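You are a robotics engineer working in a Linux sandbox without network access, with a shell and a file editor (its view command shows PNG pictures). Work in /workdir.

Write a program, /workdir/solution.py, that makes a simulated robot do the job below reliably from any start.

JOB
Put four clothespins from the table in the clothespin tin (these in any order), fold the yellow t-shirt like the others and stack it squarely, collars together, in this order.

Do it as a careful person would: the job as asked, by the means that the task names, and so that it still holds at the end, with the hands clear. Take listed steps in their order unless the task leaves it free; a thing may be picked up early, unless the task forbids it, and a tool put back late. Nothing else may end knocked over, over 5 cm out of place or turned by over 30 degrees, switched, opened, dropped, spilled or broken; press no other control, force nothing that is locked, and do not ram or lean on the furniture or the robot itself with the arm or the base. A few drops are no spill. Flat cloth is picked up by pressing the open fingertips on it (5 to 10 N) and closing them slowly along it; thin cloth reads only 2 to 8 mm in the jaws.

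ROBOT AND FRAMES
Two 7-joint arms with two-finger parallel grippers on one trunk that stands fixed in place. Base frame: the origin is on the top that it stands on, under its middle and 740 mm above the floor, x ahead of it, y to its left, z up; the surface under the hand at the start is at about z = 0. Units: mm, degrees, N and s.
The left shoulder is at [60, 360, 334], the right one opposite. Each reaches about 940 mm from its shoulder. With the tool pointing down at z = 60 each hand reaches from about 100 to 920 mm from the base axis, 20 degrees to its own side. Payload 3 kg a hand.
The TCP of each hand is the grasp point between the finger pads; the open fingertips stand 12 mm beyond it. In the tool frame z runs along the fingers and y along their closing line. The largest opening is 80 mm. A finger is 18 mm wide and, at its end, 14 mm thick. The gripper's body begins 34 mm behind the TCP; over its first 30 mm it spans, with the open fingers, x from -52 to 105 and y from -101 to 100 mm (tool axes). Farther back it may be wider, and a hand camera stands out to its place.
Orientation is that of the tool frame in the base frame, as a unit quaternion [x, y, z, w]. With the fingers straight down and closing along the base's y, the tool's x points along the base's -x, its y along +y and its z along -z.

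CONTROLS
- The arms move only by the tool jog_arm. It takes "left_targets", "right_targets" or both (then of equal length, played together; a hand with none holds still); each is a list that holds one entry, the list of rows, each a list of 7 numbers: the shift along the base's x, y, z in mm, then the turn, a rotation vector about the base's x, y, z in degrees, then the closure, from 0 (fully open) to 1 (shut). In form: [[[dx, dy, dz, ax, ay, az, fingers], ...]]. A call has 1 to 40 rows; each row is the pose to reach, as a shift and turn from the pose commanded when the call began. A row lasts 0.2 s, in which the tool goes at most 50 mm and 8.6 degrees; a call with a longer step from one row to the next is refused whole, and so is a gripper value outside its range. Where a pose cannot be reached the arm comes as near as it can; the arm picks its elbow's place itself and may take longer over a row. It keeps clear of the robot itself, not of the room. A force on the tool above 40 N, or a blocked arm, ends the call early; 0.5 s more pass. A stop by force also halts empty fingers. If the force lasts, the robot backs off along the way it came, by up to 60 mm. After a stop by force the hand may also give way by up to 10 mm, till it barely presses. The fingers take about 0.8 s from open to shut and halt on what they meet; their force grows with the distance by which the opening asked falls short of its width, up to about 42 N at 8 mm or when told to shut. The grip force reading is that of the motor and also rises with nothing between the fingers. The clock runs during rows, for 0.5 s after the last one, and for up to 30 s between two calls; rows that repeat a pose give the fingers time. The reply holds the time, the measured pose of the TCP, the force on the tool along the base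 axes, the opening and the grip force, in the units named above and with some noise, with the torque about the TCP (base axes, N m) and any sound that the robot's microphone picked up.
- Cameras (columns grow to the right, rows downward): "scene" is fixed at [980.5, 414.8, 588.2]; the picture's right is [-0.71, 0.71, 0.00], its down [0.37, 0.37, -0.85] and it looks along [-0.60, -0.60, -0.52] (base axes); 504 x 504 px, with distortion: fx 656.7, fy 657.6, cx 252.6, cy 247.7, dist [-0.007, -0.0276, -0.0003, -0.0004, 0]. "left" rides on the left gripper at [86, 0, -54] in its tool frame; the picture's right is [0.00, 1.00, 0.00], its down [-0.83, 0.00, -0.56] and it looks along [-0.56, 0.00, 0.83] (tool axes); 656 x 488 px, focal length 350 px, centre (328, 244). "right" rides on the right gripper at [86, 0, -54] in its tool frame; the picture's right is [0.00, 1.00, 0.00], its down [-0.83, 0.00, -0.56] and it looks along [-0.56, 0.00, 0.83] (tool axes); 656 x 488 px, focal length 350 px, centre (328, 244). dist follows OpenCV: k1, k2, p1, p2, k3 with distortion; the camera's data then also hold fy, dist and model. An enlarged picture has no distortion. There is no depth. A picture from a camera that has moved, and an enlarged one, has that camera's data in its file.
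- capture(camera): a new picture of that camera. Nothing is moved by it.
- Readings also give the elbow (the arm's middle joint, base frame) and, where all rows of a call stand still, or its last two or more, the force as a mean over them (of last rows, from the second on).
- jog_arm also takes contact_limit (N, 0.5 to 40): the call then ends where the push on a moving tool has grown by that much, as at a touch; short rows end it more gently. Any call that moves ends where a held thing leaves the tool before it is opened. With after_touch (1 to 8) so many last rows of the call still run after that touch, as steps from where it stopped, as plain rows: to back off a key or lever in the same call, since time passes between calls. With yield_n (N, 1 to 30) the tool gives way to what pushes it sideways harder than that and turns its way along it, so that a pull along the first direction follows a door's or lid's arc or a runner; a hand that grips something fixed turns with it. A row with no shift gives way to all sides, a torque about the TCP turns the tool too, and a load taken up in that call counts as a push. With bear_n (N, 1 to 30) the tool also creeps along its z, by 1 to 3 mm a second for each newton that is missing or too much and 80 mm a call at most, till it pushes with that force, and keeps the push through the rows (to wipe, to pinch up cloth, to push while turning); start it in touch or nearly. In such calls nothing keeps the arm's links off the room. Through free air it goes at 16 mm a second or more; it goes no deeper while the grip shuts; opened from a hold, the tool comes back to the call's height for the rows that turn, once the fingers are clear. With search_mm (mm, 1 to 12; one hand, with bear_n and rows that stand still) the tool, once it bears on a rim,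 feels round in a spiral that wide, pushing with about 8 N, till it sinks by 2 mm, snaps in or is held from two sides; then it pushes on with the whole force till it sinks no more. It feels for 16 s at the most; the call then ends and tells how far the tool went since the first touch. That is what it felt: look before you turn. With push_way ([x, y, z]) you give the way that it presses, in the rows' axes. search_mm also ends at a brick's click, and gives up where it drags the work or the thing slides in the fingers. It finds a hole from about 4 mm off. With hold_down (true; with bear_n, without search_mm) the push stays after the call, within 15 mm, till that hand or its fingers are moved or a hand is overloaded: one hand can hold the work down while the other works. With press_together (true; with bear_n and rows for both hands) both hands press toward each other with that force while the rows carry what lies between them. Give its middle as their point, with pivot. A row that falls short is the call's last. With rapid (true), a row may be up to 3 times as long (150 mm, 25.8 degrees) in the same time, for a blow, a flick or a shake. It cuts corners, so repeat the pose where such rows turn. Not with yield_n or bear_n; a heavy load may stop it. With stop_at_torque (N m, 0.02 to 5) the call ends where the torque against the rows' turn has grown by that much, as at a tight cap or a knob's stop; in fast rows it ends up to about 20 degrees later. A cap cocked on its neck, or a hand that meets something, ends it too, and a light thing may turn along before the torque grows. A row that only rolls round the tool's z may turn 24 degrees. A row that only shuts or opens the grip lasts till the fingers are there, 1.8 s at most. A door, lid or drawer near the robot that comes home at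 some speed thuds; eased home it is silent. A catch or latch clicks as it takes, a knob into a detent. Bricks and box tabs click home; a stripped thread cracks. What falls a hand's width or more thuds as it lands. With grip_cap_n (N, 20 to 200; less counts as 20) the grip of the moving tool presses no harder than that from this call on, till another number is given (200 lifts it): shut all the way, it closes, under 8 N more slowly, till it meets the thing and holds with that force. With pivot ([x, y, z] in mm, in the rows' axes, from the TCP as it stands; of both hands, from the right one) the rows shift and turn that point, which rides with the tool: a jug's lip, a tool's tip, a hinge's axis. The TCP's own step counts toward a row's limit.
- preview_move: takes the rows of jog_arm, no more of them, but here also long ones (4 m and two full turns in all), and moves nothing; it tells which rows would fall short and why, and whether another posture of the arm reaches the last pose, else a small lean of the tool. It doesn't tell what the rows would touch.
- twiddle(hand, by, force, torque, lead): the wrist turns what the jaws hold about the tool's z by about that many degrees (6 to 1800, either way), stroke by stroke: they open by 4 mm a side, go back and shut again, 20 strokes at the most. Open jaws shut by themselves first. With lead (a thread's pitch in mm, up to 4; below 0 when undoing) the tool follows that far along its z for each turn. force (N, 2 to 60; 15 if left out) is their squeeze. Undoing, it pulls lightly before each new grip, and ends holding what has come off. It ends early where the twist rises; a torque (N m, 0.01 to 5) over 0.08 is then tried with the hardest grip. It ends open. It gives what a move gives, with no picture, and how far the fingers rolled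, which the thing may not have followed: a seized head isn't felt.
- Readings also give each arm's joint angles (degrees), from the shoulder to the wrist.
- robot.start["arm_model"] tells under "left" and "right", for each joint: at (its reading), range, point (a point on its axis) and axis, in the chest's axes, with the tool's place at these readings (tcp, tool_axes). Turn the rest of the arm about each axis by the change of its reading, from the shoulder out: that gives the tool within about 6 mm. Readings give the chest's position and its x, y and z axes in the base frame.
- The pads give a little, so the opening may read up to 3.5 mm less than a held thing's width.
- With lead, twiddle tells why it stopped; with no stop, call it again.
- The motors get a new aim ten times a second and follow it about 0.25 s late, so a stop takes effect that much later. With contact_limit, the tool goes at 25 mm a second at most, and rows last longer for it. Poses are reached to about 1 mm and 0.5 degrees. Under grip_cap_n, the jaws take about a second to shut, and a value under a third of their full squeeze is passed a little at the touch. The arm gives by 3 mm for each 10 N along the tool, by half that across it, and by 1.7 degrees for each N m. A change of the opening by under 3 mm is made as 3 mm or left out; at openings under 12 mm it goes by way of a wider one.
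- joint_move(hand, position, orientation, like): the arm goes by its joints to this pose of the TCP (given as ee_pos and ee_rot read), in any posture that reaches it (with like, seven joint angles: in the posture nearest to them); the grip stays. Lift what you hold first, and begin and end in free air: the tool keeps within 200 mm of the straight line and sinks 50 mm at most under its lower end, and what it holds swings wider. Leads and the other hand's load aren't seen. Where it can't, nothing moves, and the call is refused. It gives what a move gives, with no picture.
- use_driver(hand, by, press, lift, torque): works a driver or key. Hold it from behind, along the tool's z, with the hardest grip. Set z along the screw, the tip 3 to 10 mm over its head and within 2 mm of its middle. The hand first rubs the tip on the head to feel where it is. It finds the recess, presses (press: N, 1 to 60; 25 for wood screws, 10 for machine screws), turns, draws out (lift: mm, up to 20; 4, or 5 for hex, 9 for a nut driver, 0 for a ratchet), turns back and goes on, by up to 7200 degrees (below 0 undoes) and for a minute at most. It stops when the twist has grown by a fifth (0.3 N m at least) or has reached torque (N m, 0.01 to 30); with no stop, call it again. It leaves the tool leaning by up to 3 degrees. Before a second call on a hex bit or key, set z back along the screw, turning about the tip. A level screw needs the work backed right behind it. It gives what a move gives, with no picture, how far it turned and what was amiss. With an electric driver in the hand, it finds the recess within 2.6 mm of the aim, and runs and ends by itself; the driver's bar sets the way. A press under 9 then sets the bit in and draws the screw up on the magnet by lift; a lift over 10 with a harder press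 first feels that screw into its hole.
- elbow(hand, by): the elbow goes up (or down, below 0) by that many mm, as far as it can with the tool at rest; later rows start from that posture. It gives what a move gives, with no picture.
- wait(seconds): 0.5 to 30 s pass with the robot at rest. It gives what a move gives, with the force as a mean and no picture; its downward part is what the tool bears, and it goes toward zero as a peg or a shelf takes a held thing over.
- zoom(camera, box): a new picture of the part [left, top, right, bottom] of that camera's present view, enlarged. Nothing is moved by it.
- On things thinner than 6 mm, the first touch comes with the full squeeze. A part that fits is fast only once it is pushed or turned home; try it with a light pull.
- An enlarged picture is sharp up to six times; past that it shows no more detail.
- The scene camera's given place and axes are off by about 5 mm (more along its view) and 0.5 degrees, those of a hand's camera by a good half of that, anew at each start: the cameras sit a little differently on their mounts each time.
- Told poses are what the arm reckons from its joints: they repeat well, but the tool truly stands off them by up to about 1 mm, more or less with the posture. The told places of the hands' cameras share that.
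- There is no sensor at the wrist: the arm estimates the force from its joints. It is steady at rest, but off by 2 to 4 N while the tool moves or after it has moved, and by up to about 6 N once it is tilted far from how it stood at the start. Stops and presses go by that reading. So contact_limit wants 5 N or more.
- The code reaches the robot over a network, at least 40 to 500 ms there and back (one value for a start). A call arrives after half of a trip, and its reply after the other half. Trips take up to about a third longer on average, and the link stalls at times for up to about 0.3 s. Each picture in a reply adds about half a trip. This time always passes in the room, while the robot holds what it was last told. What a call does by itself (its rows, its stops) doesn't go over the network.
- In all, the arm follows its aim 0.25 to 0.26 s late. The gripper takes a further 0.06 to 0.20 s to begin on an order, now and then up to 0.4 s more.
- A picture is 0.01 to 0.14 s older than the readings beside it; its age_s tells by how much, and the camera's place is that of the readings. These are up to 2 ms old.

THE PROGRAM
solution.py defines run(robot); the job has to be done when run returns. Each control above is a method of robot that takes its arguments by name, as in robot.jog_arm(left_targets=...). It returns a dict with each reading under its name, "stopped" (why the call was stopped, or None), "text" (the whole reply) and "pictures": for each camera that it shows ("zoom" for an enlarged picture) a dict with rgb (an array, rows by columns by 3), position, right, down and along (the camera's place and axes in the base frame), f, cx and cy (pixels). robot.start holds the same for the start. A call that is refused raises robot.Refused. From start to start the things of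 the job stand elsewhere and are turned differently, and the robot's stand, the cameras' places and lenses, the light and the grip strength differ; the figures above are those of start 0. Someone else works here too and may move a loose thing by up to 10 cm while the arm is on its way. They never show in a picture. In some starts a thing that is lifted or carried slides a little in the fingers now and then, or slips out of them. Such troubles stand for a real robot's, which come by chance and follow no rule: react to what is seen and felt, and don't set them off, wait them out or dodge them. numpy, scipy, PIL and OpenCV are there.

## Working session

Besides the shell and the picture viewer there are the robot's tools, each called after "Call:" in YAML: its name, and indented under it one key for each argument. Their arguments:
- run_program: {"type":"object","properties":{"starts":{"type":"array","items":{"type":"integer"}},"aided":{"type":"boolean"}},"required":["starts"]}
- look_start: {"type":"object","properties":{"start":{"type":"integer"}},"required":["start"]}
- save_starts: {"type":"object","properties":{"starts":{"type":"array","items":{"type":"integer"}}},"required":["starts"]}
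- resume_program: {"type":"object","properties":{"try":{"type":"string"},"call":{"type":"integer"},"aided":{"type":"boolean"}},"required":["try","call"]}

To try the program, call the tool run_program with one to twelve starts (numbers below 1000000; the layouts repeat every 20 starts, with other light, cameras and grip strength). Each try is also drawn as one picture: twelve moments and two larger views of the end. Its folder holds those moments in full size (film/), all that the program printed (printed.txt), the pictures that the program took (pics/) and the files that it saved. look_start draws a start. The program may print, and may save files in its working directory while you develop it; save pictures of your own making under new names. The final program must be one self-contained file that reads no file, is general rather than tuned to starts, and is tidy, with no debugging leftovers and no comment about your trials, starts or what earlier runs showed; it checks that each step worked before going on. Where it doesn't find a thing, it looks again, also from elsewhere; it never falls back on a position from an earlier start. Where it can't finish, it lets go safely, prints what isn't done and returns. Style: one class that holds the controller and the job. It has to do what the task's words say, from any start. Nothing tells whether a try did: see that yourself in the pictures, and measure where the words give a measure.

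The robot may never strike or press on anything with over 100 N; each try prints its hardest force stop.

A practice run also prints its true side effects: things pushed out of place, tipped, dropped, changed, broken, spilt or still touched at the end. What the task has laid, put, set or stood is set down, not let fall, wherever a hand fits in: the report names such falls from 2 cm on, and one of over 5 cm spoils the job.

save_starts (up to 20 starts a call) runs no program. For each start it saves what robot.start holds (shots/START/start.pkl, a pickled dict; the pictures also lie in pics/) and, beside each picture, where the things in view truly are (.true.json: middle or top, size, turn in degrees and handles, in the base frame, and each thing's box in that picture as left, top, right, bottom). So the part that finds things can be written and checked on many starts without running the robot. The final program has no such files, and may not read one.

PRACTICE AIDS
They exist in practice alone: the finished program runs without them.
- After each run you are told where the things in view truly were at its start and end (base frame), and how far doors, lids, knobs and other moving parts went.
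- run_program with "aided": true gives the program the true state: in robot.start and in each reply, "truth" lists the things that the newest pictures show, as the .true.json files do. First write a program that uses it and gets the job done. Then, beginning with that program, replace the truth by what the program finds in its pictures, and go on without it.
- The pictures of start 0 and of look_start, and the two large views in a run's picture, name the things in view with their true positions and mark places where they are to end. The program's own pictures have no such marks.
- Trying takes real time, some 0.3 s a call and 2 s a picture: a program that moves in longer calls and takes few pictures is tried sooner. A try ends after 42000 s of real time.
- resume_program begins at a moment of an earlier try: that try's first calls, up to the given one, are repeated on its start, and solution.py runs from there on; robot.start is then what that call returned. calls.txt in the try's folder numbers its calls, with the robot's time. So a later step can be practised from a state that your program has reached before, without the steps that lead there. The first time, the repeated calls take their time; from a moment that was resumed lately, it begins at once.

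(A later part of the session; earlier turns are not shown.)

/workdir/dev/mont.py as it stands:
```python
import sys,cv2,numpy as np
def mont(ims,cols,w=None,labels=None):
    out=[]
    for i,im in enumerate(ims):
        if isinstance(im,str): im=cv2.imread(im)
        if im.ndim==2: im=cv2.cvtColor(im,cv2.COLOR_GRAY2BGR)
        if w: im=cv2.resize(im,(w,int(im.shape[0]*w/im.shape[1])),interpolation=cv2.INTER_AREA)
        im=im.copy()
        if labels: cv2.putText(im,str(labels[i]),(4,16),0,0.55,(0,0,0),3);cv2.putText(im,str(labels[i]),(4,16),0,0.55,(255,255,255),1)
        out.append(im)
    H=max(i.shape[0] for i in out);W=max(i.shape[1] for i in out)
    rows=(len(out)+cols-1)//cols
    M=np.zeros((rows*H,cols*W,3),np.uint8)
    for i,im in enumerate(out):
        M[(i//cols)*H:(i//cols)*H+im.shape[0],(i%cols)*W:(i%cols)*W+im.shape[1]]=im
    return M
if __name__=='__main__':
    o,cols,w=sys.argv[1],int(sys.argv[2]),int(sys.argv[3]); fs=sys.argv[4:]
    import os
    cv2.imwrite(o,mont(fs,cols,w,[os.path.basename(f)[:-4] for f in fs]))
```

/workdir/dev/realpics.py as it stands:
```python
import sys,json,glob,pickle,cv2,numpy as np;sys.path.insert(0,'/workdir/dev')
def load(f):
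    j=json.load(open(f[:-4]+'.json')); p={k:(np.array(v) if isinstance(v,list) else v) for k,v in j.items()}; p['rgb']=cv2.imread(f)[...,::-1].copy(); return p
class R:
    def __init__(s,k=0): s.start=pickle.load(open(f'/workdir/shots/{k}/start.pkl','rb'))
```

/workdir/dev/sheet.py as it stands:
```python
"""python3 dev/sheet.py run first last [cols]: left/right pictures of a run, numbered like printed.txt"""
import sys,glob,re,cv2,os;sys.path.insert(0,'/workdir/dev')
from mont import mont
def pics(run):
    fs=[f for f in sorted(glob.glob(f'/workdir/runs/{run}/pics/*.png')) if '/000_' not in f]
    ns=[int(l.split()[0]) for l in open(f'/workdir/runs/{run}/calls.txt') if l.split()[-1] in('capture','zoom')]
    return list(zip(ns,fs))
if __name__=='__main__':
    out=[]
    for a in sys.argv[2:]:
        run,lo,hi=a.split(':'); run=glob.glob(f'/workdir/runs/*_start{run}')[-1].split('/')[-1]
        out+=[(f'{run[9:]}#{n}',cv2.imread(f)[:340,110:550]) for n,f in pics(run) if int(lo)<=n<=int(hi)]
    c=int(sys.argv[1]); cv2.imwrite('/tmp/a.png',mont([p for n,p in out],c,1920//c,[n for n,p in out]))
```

Call:
run_program:
  starts: [221,223,225,227,229,233,237,239,250,252,256,258]

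```text
start 221: the program ran to its end; ended at 510 s after 188 calls; force stops 0; side effects: none; picture: runs/028_start221/film.png
truly, at the start (base frame, mm): clothespin middle [606.0, -206.0, 8.0], turned -1.0 degrees; pin tin top [383.0, -157.0, 4.0], turned 93.0 degrees; clothespin middle [637.0, -244.0, 8.0], turned 4.0 degrees; clothespin middle [605.0, -65.0, 8.0], turned -11.0 degrees; clothespin middle [506.0, -245.0, 8.0], turned 66.0 degrees; yellow t-shirt middle [501.0, 173.0, 34.0], its own corners (two of the hem, then the upper outer ends) [[432.0, 173.0, 2.0], [489.0, 173.0, 1.0], [530.0, 79.0, 1.0], [442.0, 255.0, 5.0]], the middle of its top edge [592.0, 168.0, 2.0], 21% lying open; clothespin tin middle [383.0, -157.0, 25.0], turned 93.0 degrees
truly, at the end (base frame, mm): clothespin middle [390.0, -155.0, 12.0], turned 90.0 degrees; pin tin top [379.0, -156.0, 4.0], turned 92.0 degrees; clothespin middle [372.0, -156.0, 12.0], turned 91.0 degrees; clothespin middle [392.0, -154.0, 28.0], turned 92.0 degrees; clothespin middle [367.0, -154.0, 28.0], turned 89.0 degrees; yellow t-shirt middle [492.0, 532.0, 55.0], its own corners (two of the hem, then the upper outer ends) [[424.0, 487.0, 54.0], [413.0, 500.0, 53.0], [490.0, 545.0, 58.0], [473.0, 558.0, 52.0]], the middle of its top edge [409.0, 470.0, 43.0], 28% lying open; folded blue t-shirt middle [492.0, 528.0, 31.0], turned 115.0 degrees; folded green t-shirt middle [485.0, 521.0, 10.0], turned 114.0 degrees; clothespin tin middle [379.0, -156.0, 25.0], turned 92.0 degrees

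start 223: the program ran to its end; ended at 456 s after 184 calls; force stops 0; side effects: none; picture: runs/028_start223/film.png
truly, at the start (base frame, mm): clothespin middle [641.0, -240.0, 8.0], turned -7.0 degrees; pin tin top [379.0, -204.0, 4.0], turned 67.0 degrees; clothespin middle [647.0, -148.0, 8.0], turned 12.0 degrees; clothespin middle [630.0, -196.0, 8.0], turned 6.0 degrees; clothespin middle [512.0, -199.0, 8.0], turned 108.0 degrees; yellow t-shirt middle [489.0, 167.0, 34.0], its own corners (two of the hem, then the upper outer ends) [[558.0, 167.0, 2.0], [501.0, 167.0, 1.0], [460.0, 261.0, 1.0], [548.0, 85.0, 5.0]], the middle of its top edge [398.0, 172.0, 2.0], 21% lying open; clothespin tin middle [379.0, -204.0, 25.0], turned 67.0 degrees
truly, at the end (base frame, mm): clothespin middle [384.0, -206.0, 12.0], turned 67.0 degrees; pin tin top [376.0, -203.0, 4.0], turned 66.0 degrees; clothespin middle [364.0, -201.0, 12.0], turned 66.0 degrees; clothespin middle [384.0, -208.0, 28.0], turned 67.0 degrees; clothespin middle [370.0, -198.0, 28.0], turned 67.0 degrees; yellow t-shirt middle [590.0, 578.0, 54.0], its own corners (two of the hem, then the upper outer ends) [[527.0, 555.0, 58.0], [517.0, 598.0, 52.0], [532.0, 574.0, 46.0], [578.0, 521.0, 51.0]], the middle of its top edge [473.0, 588.0, 43.0], 28% lying open; clothespin tin middle [376.0, -203.0, 25.0], turned 66.0 degrees; folded blue t-shirt middle [581.0, 582.0, 31.0], turned 85.0 degrees; folded green t-shirt middle [568.0, 581.0, 10.0], turned 84.0 degrees

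start 225: the program ran to its end; ended at 446 s after 171 calls; force stops 0; side effects: none; picture: runs/028_start225/film.png
truly, at the start (base frame, mm): clothespin middle [647.0, -223.0, 8.0], turned -14.0 degrees; clothespin middle [653.0, -122.0, 8.0], turned 9.0 degrees; clothespin middle [509.0, -146.0, 8.0], turned 88.0 degrees; clothespin middle [658.0, -166.0, 8.0], turned 3.0 degrees; yellow t-shirt middle [499.0, 170.0, 34.0], its own corners (two of the hem, then the upper outer ends) [[491.0, 132.0, 2.0], [478.0, 189.0, 2.0], [487.0, 269.0, 1.0], [555.0, 133.0, 1.0]], the middle of its top edge [498.0, 208.0, 54.0], 18% lying open; clothespin tin middle [377.0, -223.0, 25.0], turned 110.0 degrees
truly, at the end (base frame, mm): clothespin middle [392.0, -221.0, 12.0], turned 110.0 degrees; pin tin top [382.0, -222.0, 4.0], turned 109.0 degrees; clothespin middle [376.0, -225.0, 12.0], turned 110.0 degrees; clothespin middle [391.0, -220.0, 28.0], turned 110.0 degrees; clothespin middle [374.0, -227.0, 28.0], turned 109.0 degrees; yellow t-shirt middle [497.0, 506.0, 56.0], its own corners (two of the hem, then the upper outer ends) [[426.0, 437.0, 50.0], [412.0, 487.0, 51.0], [453.0, 562.0, 51.0], [532.0, 464.0, 67.0]], the middle of its top edge [400.0, 459.0, 45.0], 27% lying open; folded blue t-shirt middle [490.0, 501.0, 31.0], turned 118.0 degrees; folded green t-shirt middle [483.0, 494.0, 10.0], turned 117.0 degrees; clothespin tin middle [382.0, -222.0, 25.0], turned 109.0 degrees

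start 227: the program ran to its end; ended at 613 s after 217 calls; force stops 0; side effects: none; picture: runs/028_start227/film.png
truly, at the start (base frame, mm): clothespin middle [574.0, -52.0, 8.0], turned -33.0 degrees; pin tin top [435.0, -190.0, 4.0], turned 80.0 degrees; clothespin middle [649.0, -157.0, 8.0], turned -2.0 degrees; clothespin middle [626.0, -212.0, 8.0], turned -3.0 degrees; clothespin middle [539.0, -201.0, 8.0], turned 100.0 degrees; yellow t-shirt middle [491.0, 170.0, 34.0], its own corners (two of the hem, then the upper outer ends) [[499.0, 208.0, 2.0], [512.0, 151.0, 2.0], [503.0, 71.0, 1.0], [435.0, 207.0, 1.0]], the middle of its top edge [492.0, 132.0, 54.0], 18% lying open; clothespin tin middle [435.0, -190.0, 25.0], turned 80.0 degrees
truly, at the end (base frame, mm): clothespin middle [446.0, -191.0, 12.0], turned 79.0 degrees; pin tin top [436.0, -191.0, 4.0], turned 80.0 degrees; clothespin middle [424.0, -188.0, 12.0], turned 80.0 degrees; clothespin middle [446.0, -193.0, 28.0], turned 80.0 degrees; clothespin middle [427.0, -189.0, 28.0], turned 80.0 degrees; yellow t-shirt middle [540.0, 601.0, 55.0], its own corners (two of the hem, then the upper outer ends) [[469.0, 576.0, 50.0], [470.0, 620.0, 48.0], [495.0, 558.0, 60.0], [501.0, 635.0, 55.0]], the middle of its top edge [420.0, 573.0, 43.0], 29% lying open; clothespin tin middle [436.0, -191.0, 25.0], turned 80.0 degrees

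start 229: the program ran to its end; ended at 424 s after 179 calls; force stops 0; side effects: none; picture: runs/028_start229/film.png
truly, at the start (base frame, mm): clothespin middle [662.0, -247.0, 8.0], turned 8.0 degrees; pin tin top [389.0, -212.0, 4.0], turned 69.0 degrees; clothespin middle [574.0, -68.0, 8.0], turned -10.0 degrees; clothespin middle [534.0, -167.0, 8.0], turned 99.0 degrees; clothespin middle [649.0, -167.0, 8.0], turned 14.0 degrees; yellow t-shirt middle [499.0, 170.0, 34.0], its own corners (two of the hem, then the upper outer ends) [[491.0, 132.0, 2.0], [478.0, 189.0, 2.0], [487.0, 269.0, 1.0], [555.0, 133.0, 1.0]], the middle of its top edge [498.0, 208.0, 54.0], 18% lying open; clothespin tin middle [389.0, -212.0, 25.0], turned 69.0 degrees
truly, at the end (base frame, mm): clothespin middle [399.0, -218.0, 12.0], turned 68.0 degrees; pin tin top [391.0, -213.0, 4.0], turned 69.0 degrees; clothespin middle [383.0, -211.0, 12.0], turned 68.0 degrees; clothespin middle [400.0, -217.0, 28.0], turned 69.0 degrees; clothespin middle [383.0, -210.0, 28.0], turned 69.0 degrees; yellow t-shirt middle [511.0, 502.0, 55.0], its own corners (two of the hem, then the upper outer ends) [[432.0, 528.0, 50.0], [462.0, 575.0, 56.0], [467.0, 499.0, 64.0], [486.0, 482.0, 50.0]], the middle of its top edge [428.0, 560.0, 44.0], 26% lying open; folded blue t-shirt middle [506.0, 506.0, 31.0], turned 57.0 degrees; folded green t-shirt middle [496.0, 506.0, 10.0], turned 57.0 degrees; clothespin tin middle [391.0, -213.0, 25.0], turned 69.0 degrees

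start 233: the program ran to its end; ended at 651 s after 256 calls; force stops 0; side effects: none; picture: runs/028_start233/film.png
truly, at the start (base frame, mm): clothespin middle [531.0, -223.0, 8.0], turned 98.0 degrees; pin tin top [439.0, -245.0, 4.0], turned 94.0 degrees; clothespin middle [623.0, -217.0, 8.0], turned -4.0 degrees; clothespin middle [655.0, -177.0, 8.0], turned 2.0 degrees; clothespin middle [555.0, -65.0, 8.0], turned 1.0 degrees; yellow t-shirt middle [489.0, 167.0, 34.0], its own corners (two of the hem, then the upper outer ends) [[558.0, 167.0, 2.0], [501.0, 167.0, 1.0], [460.0, 261.0, 1.0], [548.0, 85.0, 5.0]], the middle of its top edge [398.0, 172.0, 2.0], 21% lying open; clothespin tin middle [439.0, -245.0, 25.0], turned 94.0 degrees
truly, at the end (base frame, mm): clothespin middle [447.0, -243.0, 12.0], turned 92.0 degrees; pin tin top [436.0, -245.0, 4.0], turned 94.0 degrees; clothespin middle [428.0, -245.0, 12.0], turned 94.0 degrees; clothespin middle [446.0, -244.0, 28.0], turned 95.0 degrees; clothespin middle [428.0, -260.0, 28.0], turned 94.0 degrees; yellow t-shirt middle [505.0, 525.0, 55.0], its own corners (two of the hem, then the upper outer ends) [[440.0, 537.0, 51.0], [445.0, 567.0, 51.0], [523.0, 564.0, 55.0], [474.0, 480.0, 51.0]], the middle of its top edge [403.0, 586.0, 43.0], 28% lying open; folded blue t-shirt middle [494.0, 526.0, 31.0], turned 62.0 degrees; clothespin tin middle [436.0, -245.0, 25.0], turned 94.0 degrees; folded green t-shirt middle [484.0, 523.0, 10.0], turned 62.0 degrees
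The shirt does not lie as it should; folding it anew.

start 237: the program ran to its end; ended at 444 s after 181 calls; force stops 0; side effects: none; picture: runs/028_start237/film.png
truly, at the start (base frame, mm): clothespin middle [572.0, -54.0, 8.0], turned 18.0 degrees; pin tin top [404.0, -249.0, 4.0], turned 107.0 degrees; clothespin middle [507.0, -207.0, 8.0], turned 71.0 degrees; clothespin middle [646.0, -218.0, 8.0], turned 6.0 degrees; clothespin middle [624.0, -154.0, 8.0], turned -6.0 degrees; yellow t-shirt middle [499.0, 170.0, 34.0], its own corners (two of the hem, then the upper outer ends) [[491.0, 132.0, 2.0], [478.0, 189.0, 2.0], [487.0, 269.0, 1.0], [555.0, 133.0, 1.0]], the middle of its top edge [498.0, 208.0, 54.0], 18% lying open; clothespin tin middle [404.0, -249.0, 25.0], turned 107.0 degrees
truly, at the end (base frame, mm): clothespin middle [419.0, -246.0, 12.0], turned 107.0 degrees; pin tin top [409.0, -247.0, 4.0], turned 107.0 degrees; clothespin middle [403.0, -251.0, 12.0], turned 107.0 degrees; clothespin middle [420.0, -246.0, 28.0], turned 107.0 degrees; clothespin middle [398.0, -252.0, 28.0], turned 107.0 degrees; yellow t-shirt middle [594.0, 545.0, 56.0], its own corners (two of the hem, then the upper outer ends) [[518.0, 527.0, 56.0], [532.0, 574.0, 61.0], [592.0, 567.0, 59.0], [600.0, 538.0, 57.0]], the middle of its top edge [477.0, 535.0, 43.0], 27% lying open; clothespin tin middle [409.0, -247.0, 25.0], turned 107.0 degrees; folded blue t-shirt middle [583.0, 543.0, 31.0], turned 95.0 degrees; folded green t-shirt middle [569.0, 534.0, 10.0], turned 94.0 degrees

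start 239: the program ran to its end; ended at 668 s after 266 calls; force stops 2, the hardest at 53 N; side effects: none; picture: runs/028_start239/film.png
truly, at the start (base frame, mm): clothespin middle [647.0, -70.0, 8.0], turned 9.0 degrees; pin tin top [420.0, -228.0, 4.0], turned 86.0 degrees; clothespin middle [631.0, -166.0, 8.0], turned 3.0 degrees; clothespin middle [662.0, -223.0, 8.0], turned 4.0 degrees; clothespin middle [513.0, -185.0, 8.0], turned 79.0 degrees; yellow t-shirt middle [491.0, 170.0, 34.0], its own corners (two of the hem, then the upper outer ends) [[499.0, 208.0, 2.0], [512.0, 151.0, 2.0], [503.0, 71.0, 1.0], [435.0, 207.0, 1.0]], the middle of its top edge [492.0, 132.0, 54.0], 18% lying open; clothespin tin middle [420.0, -228.0, 25.0], turned 86.0 degrees; folded blue t-shirt middle [487.0, 453.0, 31.0], turned 78.0 degrees; folded green t-shirt middle [478.0, 454.0, 10.0], turned 75.0 degrees
truly, at the end (base frame, mm): clothespin middle [435.0, -228.0, 12.0], turned 87.0 degrees; pin tin top [420.0, -225.0, 4.0], turned 87.0 degrees; clothespin middle [413.0, -229.0, 12.0], turned 88.0 degrees; clothespin middle [431.0, -228.0, 28.0], turned 87.0 degrees; clothespin middle [413.0, -225.0, 28.0], turned 89.0 degrees; yellow t-shirt middle [500.0, 460.0, 55.0], its own corners (two of the hem, then the upper outer ends) [[421.0, 456.0, 55.0], [423.0, 506.0, 53.0], [513.0, 460.0, 47.0], [462.0, 386.0, 51.0]], the middle of its top edge [405.0, 513.0, 43.0], 27% lying open; folded blue t-shirt middle [495.0, 456.0, 31.0], turned 75.0 degrees; folded green t-shirt middle [485.0, 458.0, 10.0], turned 75.0 degrees; clothespin tin middle [420.0, -225.0, 25.0], turned 87.0 degrees
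Spreading the shirt: a move fell short: stopped in row 1 (left hand): the force on the tool passed its limit at 50 N (the readings are from after the stop); the commanded pose is now the measured one

start 250: the program ran to its end; ended at 598 s after 244 calls; force stops 0; side effects: none; picture: runs/028_start250/film.png
truly, at the start (base frame, mm): clothespin middle [638.0, -160.0, 8.0], turned -14.0 degrees; pin tin top [388.0, -138.0, 4.0], turned 64.0 degrees; clothespin middle [646.0, -63.0, 8.0], turned -12.0 degrees; clothespin middle [629.0, -228.0, 8.0], turned -13.0 degrees; clothespin middle [532.0, -125.0, 8.0], turned 77.0 degrees; yellow t-shirt middle [501.0, 173.0, 34.0], its own corners (two of the hem, then the upper outer ends) [[432.0, 173.0, 2.0], [489.0, 173.0, 1.0], [530.0, 79.0, 1.0], [442.0, 255.0, 5.0]], the middle of its top edge [592.0, 168.0, 2.0], 21% lying open; folded blue t-shirt middle [577.0, 472.0, 31.0], turned 101.0 degrees; folded green t-shirt middle [566.0, 460.0, 10.0], turned 99.0 degrees; clothespin tin middle [388.0, -138.0, 25.0], turned 64.0 degrees
truly, at the end (base frame, mm): clothespin middle [396.0, -141.0, 12.0], turned 64.0 degrees; pin tin top [388.0, -137.0, 4.0], turned 64.0 degrees; clothespin middle [383.0, -138.0, 28.0], turned 64.0 degrees; clothespin middle [380.0, -132.0, 12.0], turned 63.0 degrees; clothespin middle [397.0, -146.0, 28.0], turned 64.0 degrees; yellow t-shirt middle [576.0, 473.0, 55.0], its own corners (two of the hem, then the upper outer ends) [[489.0, 432.0, 52.0], [485.0, 491.0, 51.0], [565.0, 445.0, 64.0], [521.0, 455.0, 68.0]], the middle of its top edge [472.0, 467.0, 47.0], 27% lying open; folded blue t-shirt middle [575.0, 475.0, 31.0], turned 98.0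 degrees; folded green t-shirt middle [561.0, 461.0, 10.0], turned 98.0 degrees; clothespin tin middle [388.0, -137.0, 25.0], turned 64.0 degrees

start 252: the program ran to its end; ended at 475 s after 180 calls; force stops 0; side effects: none; picture: runs/028_start252/film.png
truly, at the start (base frame, mm): clothespin middle [528.0, -227.0, 8.0], turned 96.0 degrees; pin tin top [445.0, -176.0, 4.0], turned 83.0 degrees; clothespin middle [624.0, -157.0, 8.0], turned -6.0 degrees; clothespin middle [658.0, -211.0, 8.0], turned 2.0 degrees; clothespin middle [610.0, -75.0, 8.0], turned 15.0 degrees; yellow t-shirt middle [501.0, 173.0, 34.0], its own corners (two of the hem, then the upper outer ends) [[432.0, 173.0, 2.0], [489.0, 173.0, 1.0], [530.0, 79.0, 1.0], [442.0, 255.0, 5.0]], the middle of its top edge [592.0, 168.0, 2.0], 21% lying open; clothespin tin middle [445.0, -176.0, 25.0], turned 83.0 degrees
truly, at the end (base frame, mm): clothespin middle [453.0, -180.0, 12.0], turned 82.0 degrees; pin tin top [444.0, -178.0, 4.0], turned 83.0 degrees; clothespin middle [429.0, -178.0, 12.0], turned 83.0 degrees; clothespin middle [453.0, -179.0, 28.0], turned 83.0 degrees; clothespin middle [434.0, -179.0, 28.0], turned 83.0 degrees; yellow t-shirt middle [561.0, 515.0, 55.0], its own corners (two of the hem, then the upper outer ends) [[489.0, 498.0, 44.0], [493.0, 530.0, 48.0], [522.0, 499.0, 72.0], [537.0, 560.0, 62.0]], the middle of its top edge [457.0, 487.0, 43.0], 27% lying open; folded blue t-shirt middle [552.0, 515.0, 31.0], turned 96.0 degrees; folded green t-shirt middle [541.0, 504.0, 10.0], turned 96.0 degrees; clothespin tin middle [444.0, -178.0, 25.0], turned 83.0 degrees

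start 256: the program ran to its end; ended at 408 s after 173 calls; force stops 0; side effects: none; picture: runs/028_start256/film.png
truly, at the start (base frame, mm): clothespin middle [659.0, -78.0, 8.0], turned 11.0 degrees; pin tin top [392.0, -152.0, 4.0], turned 117.0 degrees; clothespin middle [538.0, -121.0, 8.0], turned 128.0 degrees; clothespin middle [652.0, -158.0, 8.0], turned 5.0 degrees; clothespin middle [621.0, -226.0, 8.0], turned -20.0 degrees; yellow t-shirt middle [499.0, 170.0, 34.0], its own corners (two of the hem, then the upper outer ends) [[491.0, 132.0, 2.0], [478.0, 189.0, 2.0], [487.0, 269.0, 1.0], [555.0, 133.0, 1.0]], the middle of its top edge [498.0, 208.0, 54.0], 18% lying open; clothespin tin middle [392.0, -152.0, 25.0], turned 117.0 degrees
truly, at the end (base frame, mm): clothespin middle [400.0, -146.0, 12.0], turned 117.0 degrees; pin tin top [393.0, -152.0, 4.0], turned 117.0 degrees; clothespin middle [382.0, -157.0, 12.0], turned 117.0 degrees; clothespin middle [406.0, -158.0, 28.0], turned 119.0 degrees; clothespin middle [383.0, -155.0, 28.0], turned 117.0 degrees; yellow t-shirt middle [483.0, 554.0, 55.0], its own corners (two of the hem, then the upper outer ends) [[409.0, 505.0, 56.0], [402.0, 536.0, 53.0], [455.0, 613.0, 50.0], [491.0, 505.0, 50.0]], the middle of its top edge [386.0, 506.0, 43.0], 26% lying open; folded blue t-shirt middle [479.0, 547.0, 31.0], turned 112.0 degrees; folded green t-shirt middle [470.0, 541.0, 10.0], turned 112.0 degrees; clothespin tin middle [393.0, -152.0, 25.0], turned 117.0 degrees

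start 258: the program ran to its end; ended at 935 s after 333 calls; force stops 0; side effects: none; picture: runs/028_start258/film.png
truly, at the start (base frame, mm): clothespin middle [651.0, -229.0, 8.0], turned 1.0 degrees; pin tin top [389.0, -162.0, 4.0], turned 123.0 degrees; clothespin middle [561.0, -196.0, 8.0], turned 89.0 degrees; clothespin middle [662.0, -181.0, 8.0], turned -5.0 degrees; clothespin middle [632.0, -90.0, 8.0], turned 19.0 degrees; yellow t-shirt middle [491.0, 170.0, 34.0], its own corners (two of the hem, then the upper outer ends) [[499.0, 208.0, 2.0], [512.0, 151.0, 2.0], [503.0, 71.0, 1.0], [435.0, 207.0, 1.0]], the middle of its top edge [492.0, 132.0, 54.0], 18% lying open; clothespin tin middle [389.0, -162.0, 25.0], turned 123.0 degrees; folded blue t-shirt middle [509.0, 458.0, 31.0], turned 114.0 degrees; folded green t-shirt middle [501.0, 452.0, 10.0], turned 112.0 degrees
truly, at the end (base frame, mm): clothespin middle [395.0, -155.0, 12.0], turned 124.0 degrees; pin tin top [387.0, -161.0, 4.0], turned 123.0 degrees; clothespin middle [380.0, -165.0, 12.0], turned 123.0 degrees; clothespin middle [398.0, -155.0, 28.0], turned 125.0 degrees; clothespin middle [382.0, -165.0, 28.0], turned 125.0 degrees; yellow t-shirt middle [517.0, 465.0, 56.0], its own corners (two of the hem, then the upper outer ends) [[452.0, 422.0, 56.0], [446.0, 459.0, 49.0], [504.0, 510.0, 51.0], [545.0, 422.0, 51.0]], the middle of its top edge [412.0, 435.0, 47.0], 27% lying open; folded blue t-shirt middle [510.0, 461.0, 31.0], turned 110.0 degrees; folded green t-shirt middle [501.0, 454.0, 10.0], turned 111.0 degrees; clothespin tin middle [387.0, -161.0, 25.0], turned 123.0 degrees
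Spreading the shirt: a move fell short: None
The shirt does not lie as it should; folding it anew.
```

```bash
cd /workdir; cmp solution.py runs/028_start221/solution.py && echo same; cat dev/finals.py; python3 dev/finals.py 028
```

```text
same
"""python3 dev/finals.py RUNNO: top view of each try's last look at the stack (and the one just after laying)"""
import sys,glob,cv2,numpy as np;sys.path.insert(0,'/workdir/dev')
from sheet import pics
from realpics import load
from mont import mont
G={};exec(open('/workdir/dev/job.py').read(),G);H=G['Housework']
h=H.__new__(H);h.tin=(np.array([365.,-347]),0)
ims=[];lab=[]
for run in sorted(glob.glob(f'/workdir/runs/{sys.argv[1]}_*')):
    P=[(n,f) for n,f in pics(run.split('/')[-1]) if 'left' in f]
    shift=(sum(H.finger_symmetry(load(f)) for n,f in P[:8]).argmax()-41)/2*105/350
    n,f=P[-1]; p=load(f); p['position']=p['position']-p['right']*shift; z=54
    c=h.find_shirt(p,z)[0]; fr,size=h.rectangle(c,180)
    g=np.stack(np.meshgrid(np.arange(160,-160,-.7),np.arange(160,-160,-.7),indexing='ij'),-1)
    w=fr[0]+g[...,:1]*h.way(fr[1])+g[...,1:]*h.way(fr[1]+90)
    r=np.dstack([w,np.full(w.shape[:2],z)])-p['position']; d=r@p['along']
    im=cv2.remap(p['rgb'],np.float32(p['cx']+p['f']*(r@p['right'])/d),np.float32(p['cy']+p['f']*(r@p['down'])/d),cv2.INTER_CUBIC)[...,::-1].copy()
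    m=im.shape[0]/2; cv2.rectangle(im,(int(m-94.5/.7),int(m-114.5/.7)),(int(m+94.5/.7),int(m+114.5/.7)),(255,0,255),1)
    t=f"{run.split('start')[1]}#{n} {size[0]:.0f}x{size[1]:.0f} fill {len(c)*4/size.prod():.2f} at {fr[0][0]:.0f},{fr[0][1]:.0f} h{fr[1]:.0f}"; print(t)
    ims.append(im); lab.append(t)
cv2.imwrite('/tmp/a.png',mont(ims,4,458,lab))
221#177 217x193 fill 0.93 at 488,530 h207
223#174 239x191 fill 0.92 at 579,584 h175
225#162 213x194 fill 0.93 at 490,504 h207
227#206 234x192 fill 0.94 at 531,601 h189
229#169 224x188 fill 0.95 at 504,509 h147
233#246 237x188 fill 0.91 at 494,533 h151
237#171 231x181 fill 0.92 at 584,546 h186
239#256 222x193 fill 0.90 at 494,468 h160
250#234 217x202 fill 0.90 at 572,474 h193
252#171 224x192 fill 0.94 at 555,516 h188
256#163 227x182 fill 0.91 at 474,547 h204
258#323 230x187 fill 0.93 at 507,465 h199
```

View /tmp/a.png

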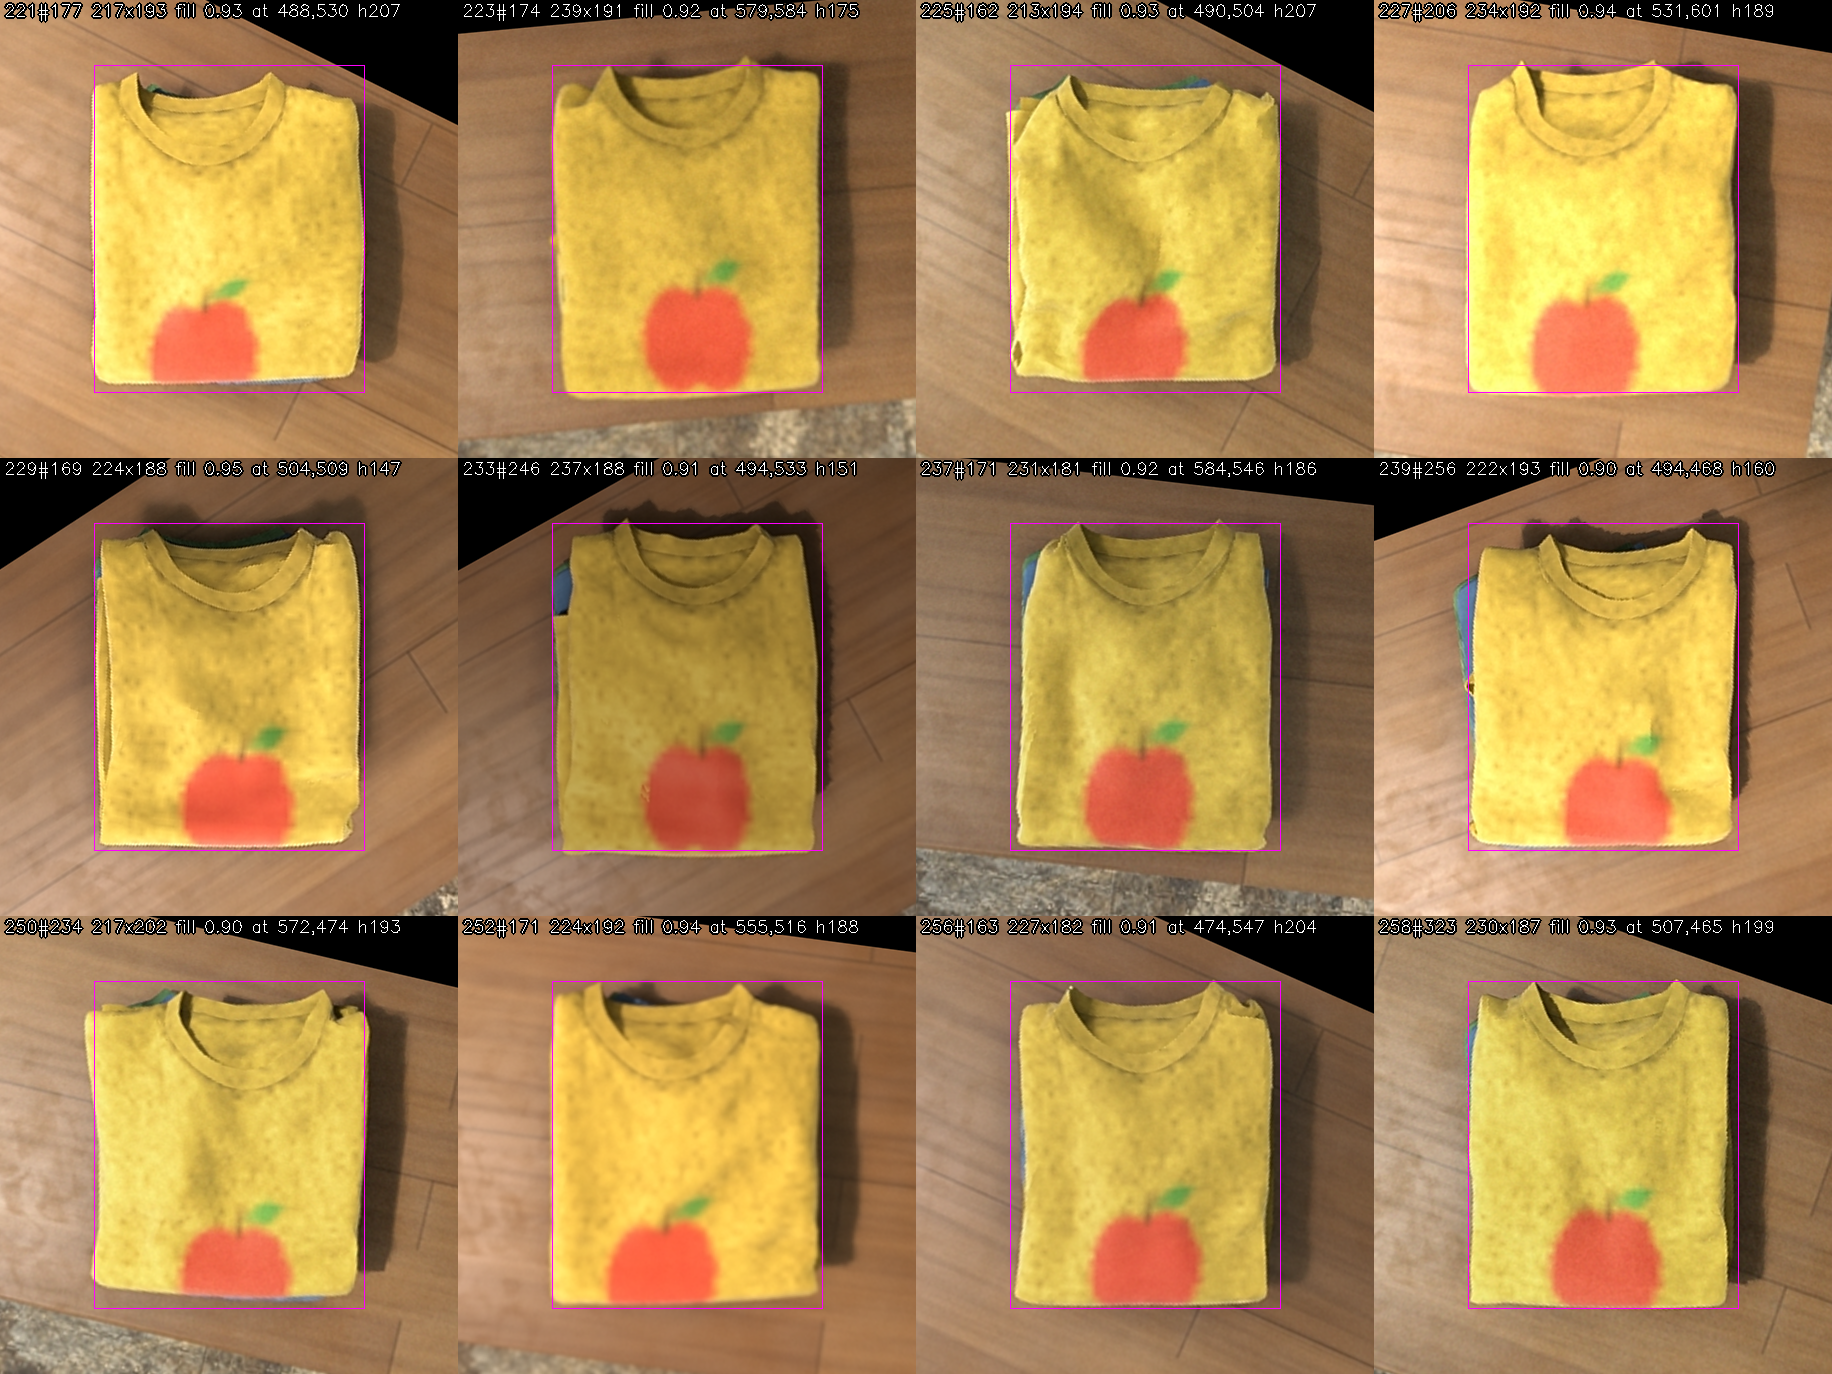

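```bash
cd /workdir; python3 - <<'EOF'
import numpy as np
Y={221:(217,193,488,530,207),223:(239,191,579,584,175),225:(213,194,490,504,207),229:(224,188,504,509,147),233:(237,188,494,533,151),237:(231,181,584,546,186),239:(222,193,494,468,160),250:(217,202,572,474,193),252:(224,192,555,516,188),256:(227,182,474,547,204),258:(230,187,507,465,199)}
B={221:(492,528,115),223:(581,582,85),225:(490,501,118),229:(506,506,57),233:(494,526,62),237:(583,543,95),239:(495,456,75),250:(575,475,98),252:(552,515,96),256:(479,547,112),258:(510,461,110)}
w=lambda a:np.array([np.cos(np.radians(a)),np.sin(np.radians(a))])
for k,(l,b,x,y,h) in Y.items():
    bx,by,bh=B[k]; bh+=90
    d=[]
    for i in (1,-1):
        for j in (1,-1):
            p=np.array([x-bx,y-by])+i*l/2*w(h)+j*b/2*w(h+90)
            d+=[p@w(bh)-i*114.5,p@w(bh+90)-j*94.5]
    print(k,'worst corner off edge %.0f mm, turn %d'%(np.abs(d).max(),h-bh))
EOF
cat runs/028_start239/printed.txt; cut -c1-60 runs/028_start239/calls.txt | sed -n 55,175p | tr '\n' ';'; ls runs/028_start239/film
```

```text
221 worst corner off edge 12 mm, turn 2
223 worst corner off edge 7 mm, turn 0
225 worst corner off edge 11 mm, turn -1
229 worst corner off edge 6 mm, turn 0
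233 worst corner off edge 9 mm, turn -1
237 worst corner off edge 9 mm, turn 1
239 worst corner off edge 23 mm, turn -5
250 worst corner off edge 18 mm, turn 5
252 worst corner off edge 9 mm, turn 2
256 worst corner off edge 9 mm, turn 2
258 worst corner off edge 8 mm, turn -1
Spreading the shirt: a move fell short: stopped in row 1 (left hand): the force on the tool passed its limit at 50 N (the readings are from after the stop); the commanded pose is now the measured one
55 78.0 s jog_arm;56 78.2 s capture;57 82.1 s jog_arm;58 82.3 s capture;59 83.7 s jog_arm;60 85.4 s jog_arm;61 86.7 s jog_arm;62 90.5 s jog_arm;63 92.6 s jog_arm;64 92.8 s capture;65 95.5 s jog_arm;66 98.2 s jog_arm;67 98.3 s capture;68 103.2 s jog_arm;69 104.6 s jog_arm;70 108.8 s jog_arm;71 109.6 s jog_arm;72 112.0 s jog_arm;73 120.2 s jog_arm;74 120.4 s capture;75 124.1 s jog_arm;76 126.4 s jog_arm;77 129.0 s jog_arm;78 136.7 s jog_arm;79 136.8 s capture;80 140.6 s jog_arm;81 143.3 s jog_arm;82 145.7 s jog_arm;83 153.6 s jog_arm;84 153.8 s capture;85 158.6 s jog_arm;86 161.0 s jog_arm;87 164.4 s jog_arm;88 165.7 s jog_arm;89 170.9 s jog_arm;90 173.5 s jog_arm;91 175.8 s jog_arm;92 177.6 s joint_move;93 180.1 s jog_arm;94 180.3 s capture;95 184.8 s jog_arm;96 187.5 s jog_arm;97 190.2 s jog_arm;98 192.1 s jog_arm;99 196.7 s jog_arm;100 198.7 s jog_arm;101 201.0 s jog_arm;102 203.6 s jog_arm;103 203.8 s capture;104 209.8 s jog_arm;105 210.7 s jog_arm;106 213.4 s jog_arm;107 214.2 s jog_arm;108 215.4 s jog_arm;109 216.8 s jog_arm;110 220.5 s jog_arm;111 223.2 s jog_arm;112 223.3 s capture;113 228.9 s jog_arm;114 229.8 s jog_arm;115 232.6 s jog_arm;116 235.5 s jog_arm;117 241.1 s jog_arm;118 243.7 s jog_arm;119 247.4 s jog_arm;120 249.8 s joint_move;121 253.0 s jog_arm;122 253.2 s capture;123 258.9 s jog_arm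;124 263.4 s jog_arm;125 265.6 s jog_arm;126 269.7 s jog_arm;127 271.1 s jog_arm;128 276.6 s jog_arm;129 280.4 s jog_arm;130 283.6 s jog_arm;131 286.9 s jog_arm;132 287.0 s capture;133 294.1 s jog_arm;134 296.8 s jog_arm;135 300.5 s jog_arm;136 305.3 s jog_arm;137 307.2 s jog_arm;138 309.8 s jog_arm;139 311.5 s joint_move;140 314.1 s jog_arm;141 314.3 s capture;142 320.7 s jog_arm;143 321.6 s jog_arm;144 324.8 s jog_arm;145 325.8 s jog_arm;146 329.5 s jog_arm;147 331.3 s jog_arm;148 336.6 s jog_arm;149 342.9 s jog_arm;150 345.5 s jog_arm;151 348.0 s jog_arm;152 348.1 s capture;153 350.3 s jog_arm;154 353.9 s jog_arm;155 356.2 s jog_arm;156 363.2 s jog_arm;157 363.4 s capture;158 367.5 s jog_arm;159 369.8 s jog_arm;160 372.1 s jog_arm;161 379.5 s jog_arm;162 379.7 s capture;163 384.0 s jog_arm;164 386.3 s jog_arm;165 389.1 s jog_arm;166 390.6 s jog_arm;167 395.2 s jog_arm;168 397.1 s jog_arm;169 399.3 s jog_arm;170 401.1 s joint_move;171 403.7 s jog_arm;172 403.8 s capture;173 408.2 s jog_arm;174 409.1 s jog_arm;175 411.9 s jog_arm;00_0s.png
01_24s.png
02_59s.png
03_84s.png
04_112s.png
05_146s.png
06_210s.png
07_263s.png
08_331s.png
09_412s.png
10_580s.png
11_668s.png
```

View /workdir/runs/028_start239/film.png

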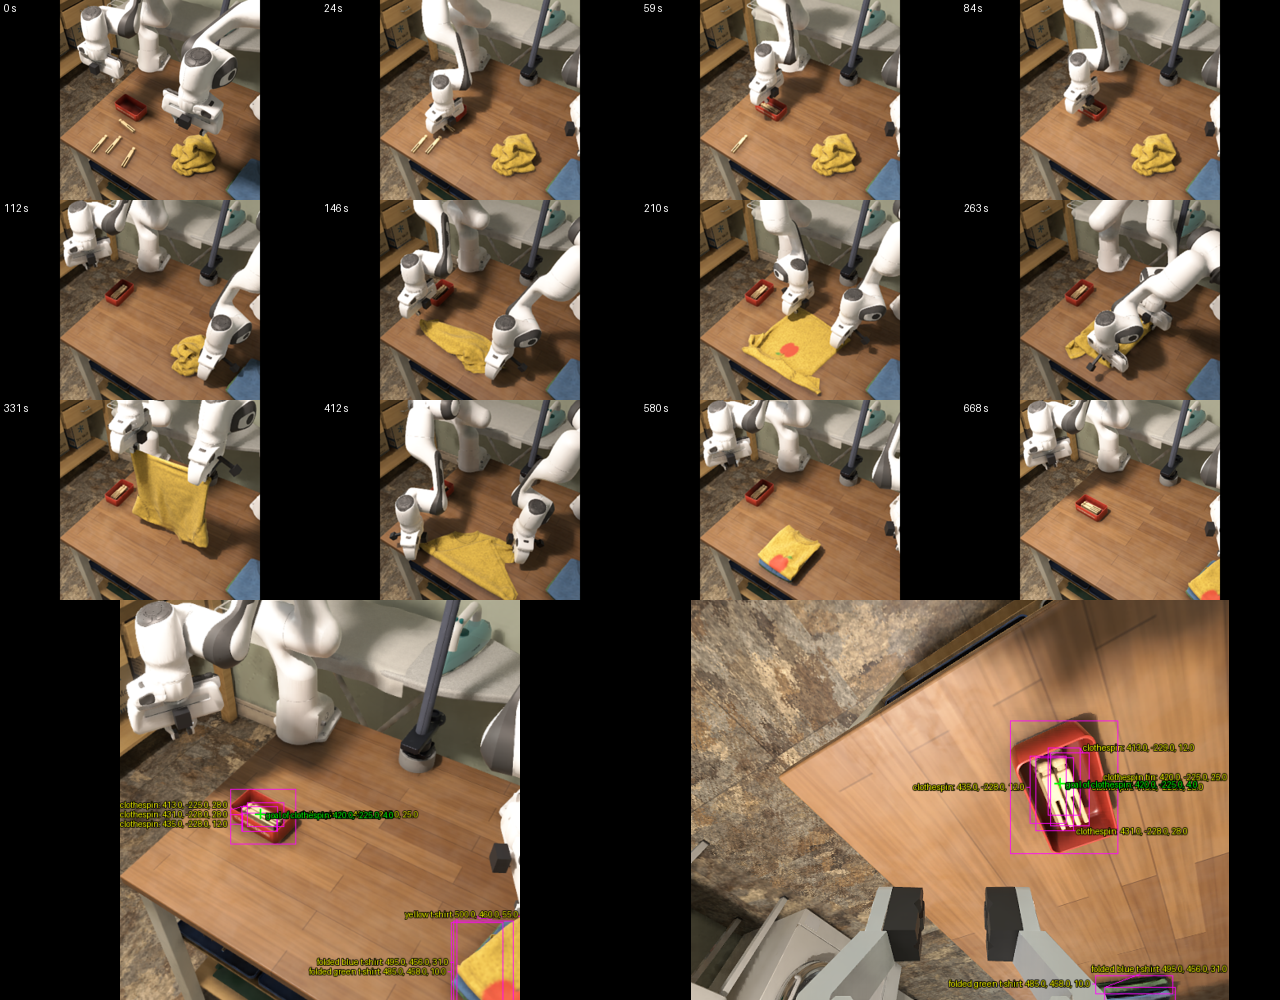

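```bash
cd /workdir; cmp solution.py dev/job_v10.py && echo same
```

```text
same
```

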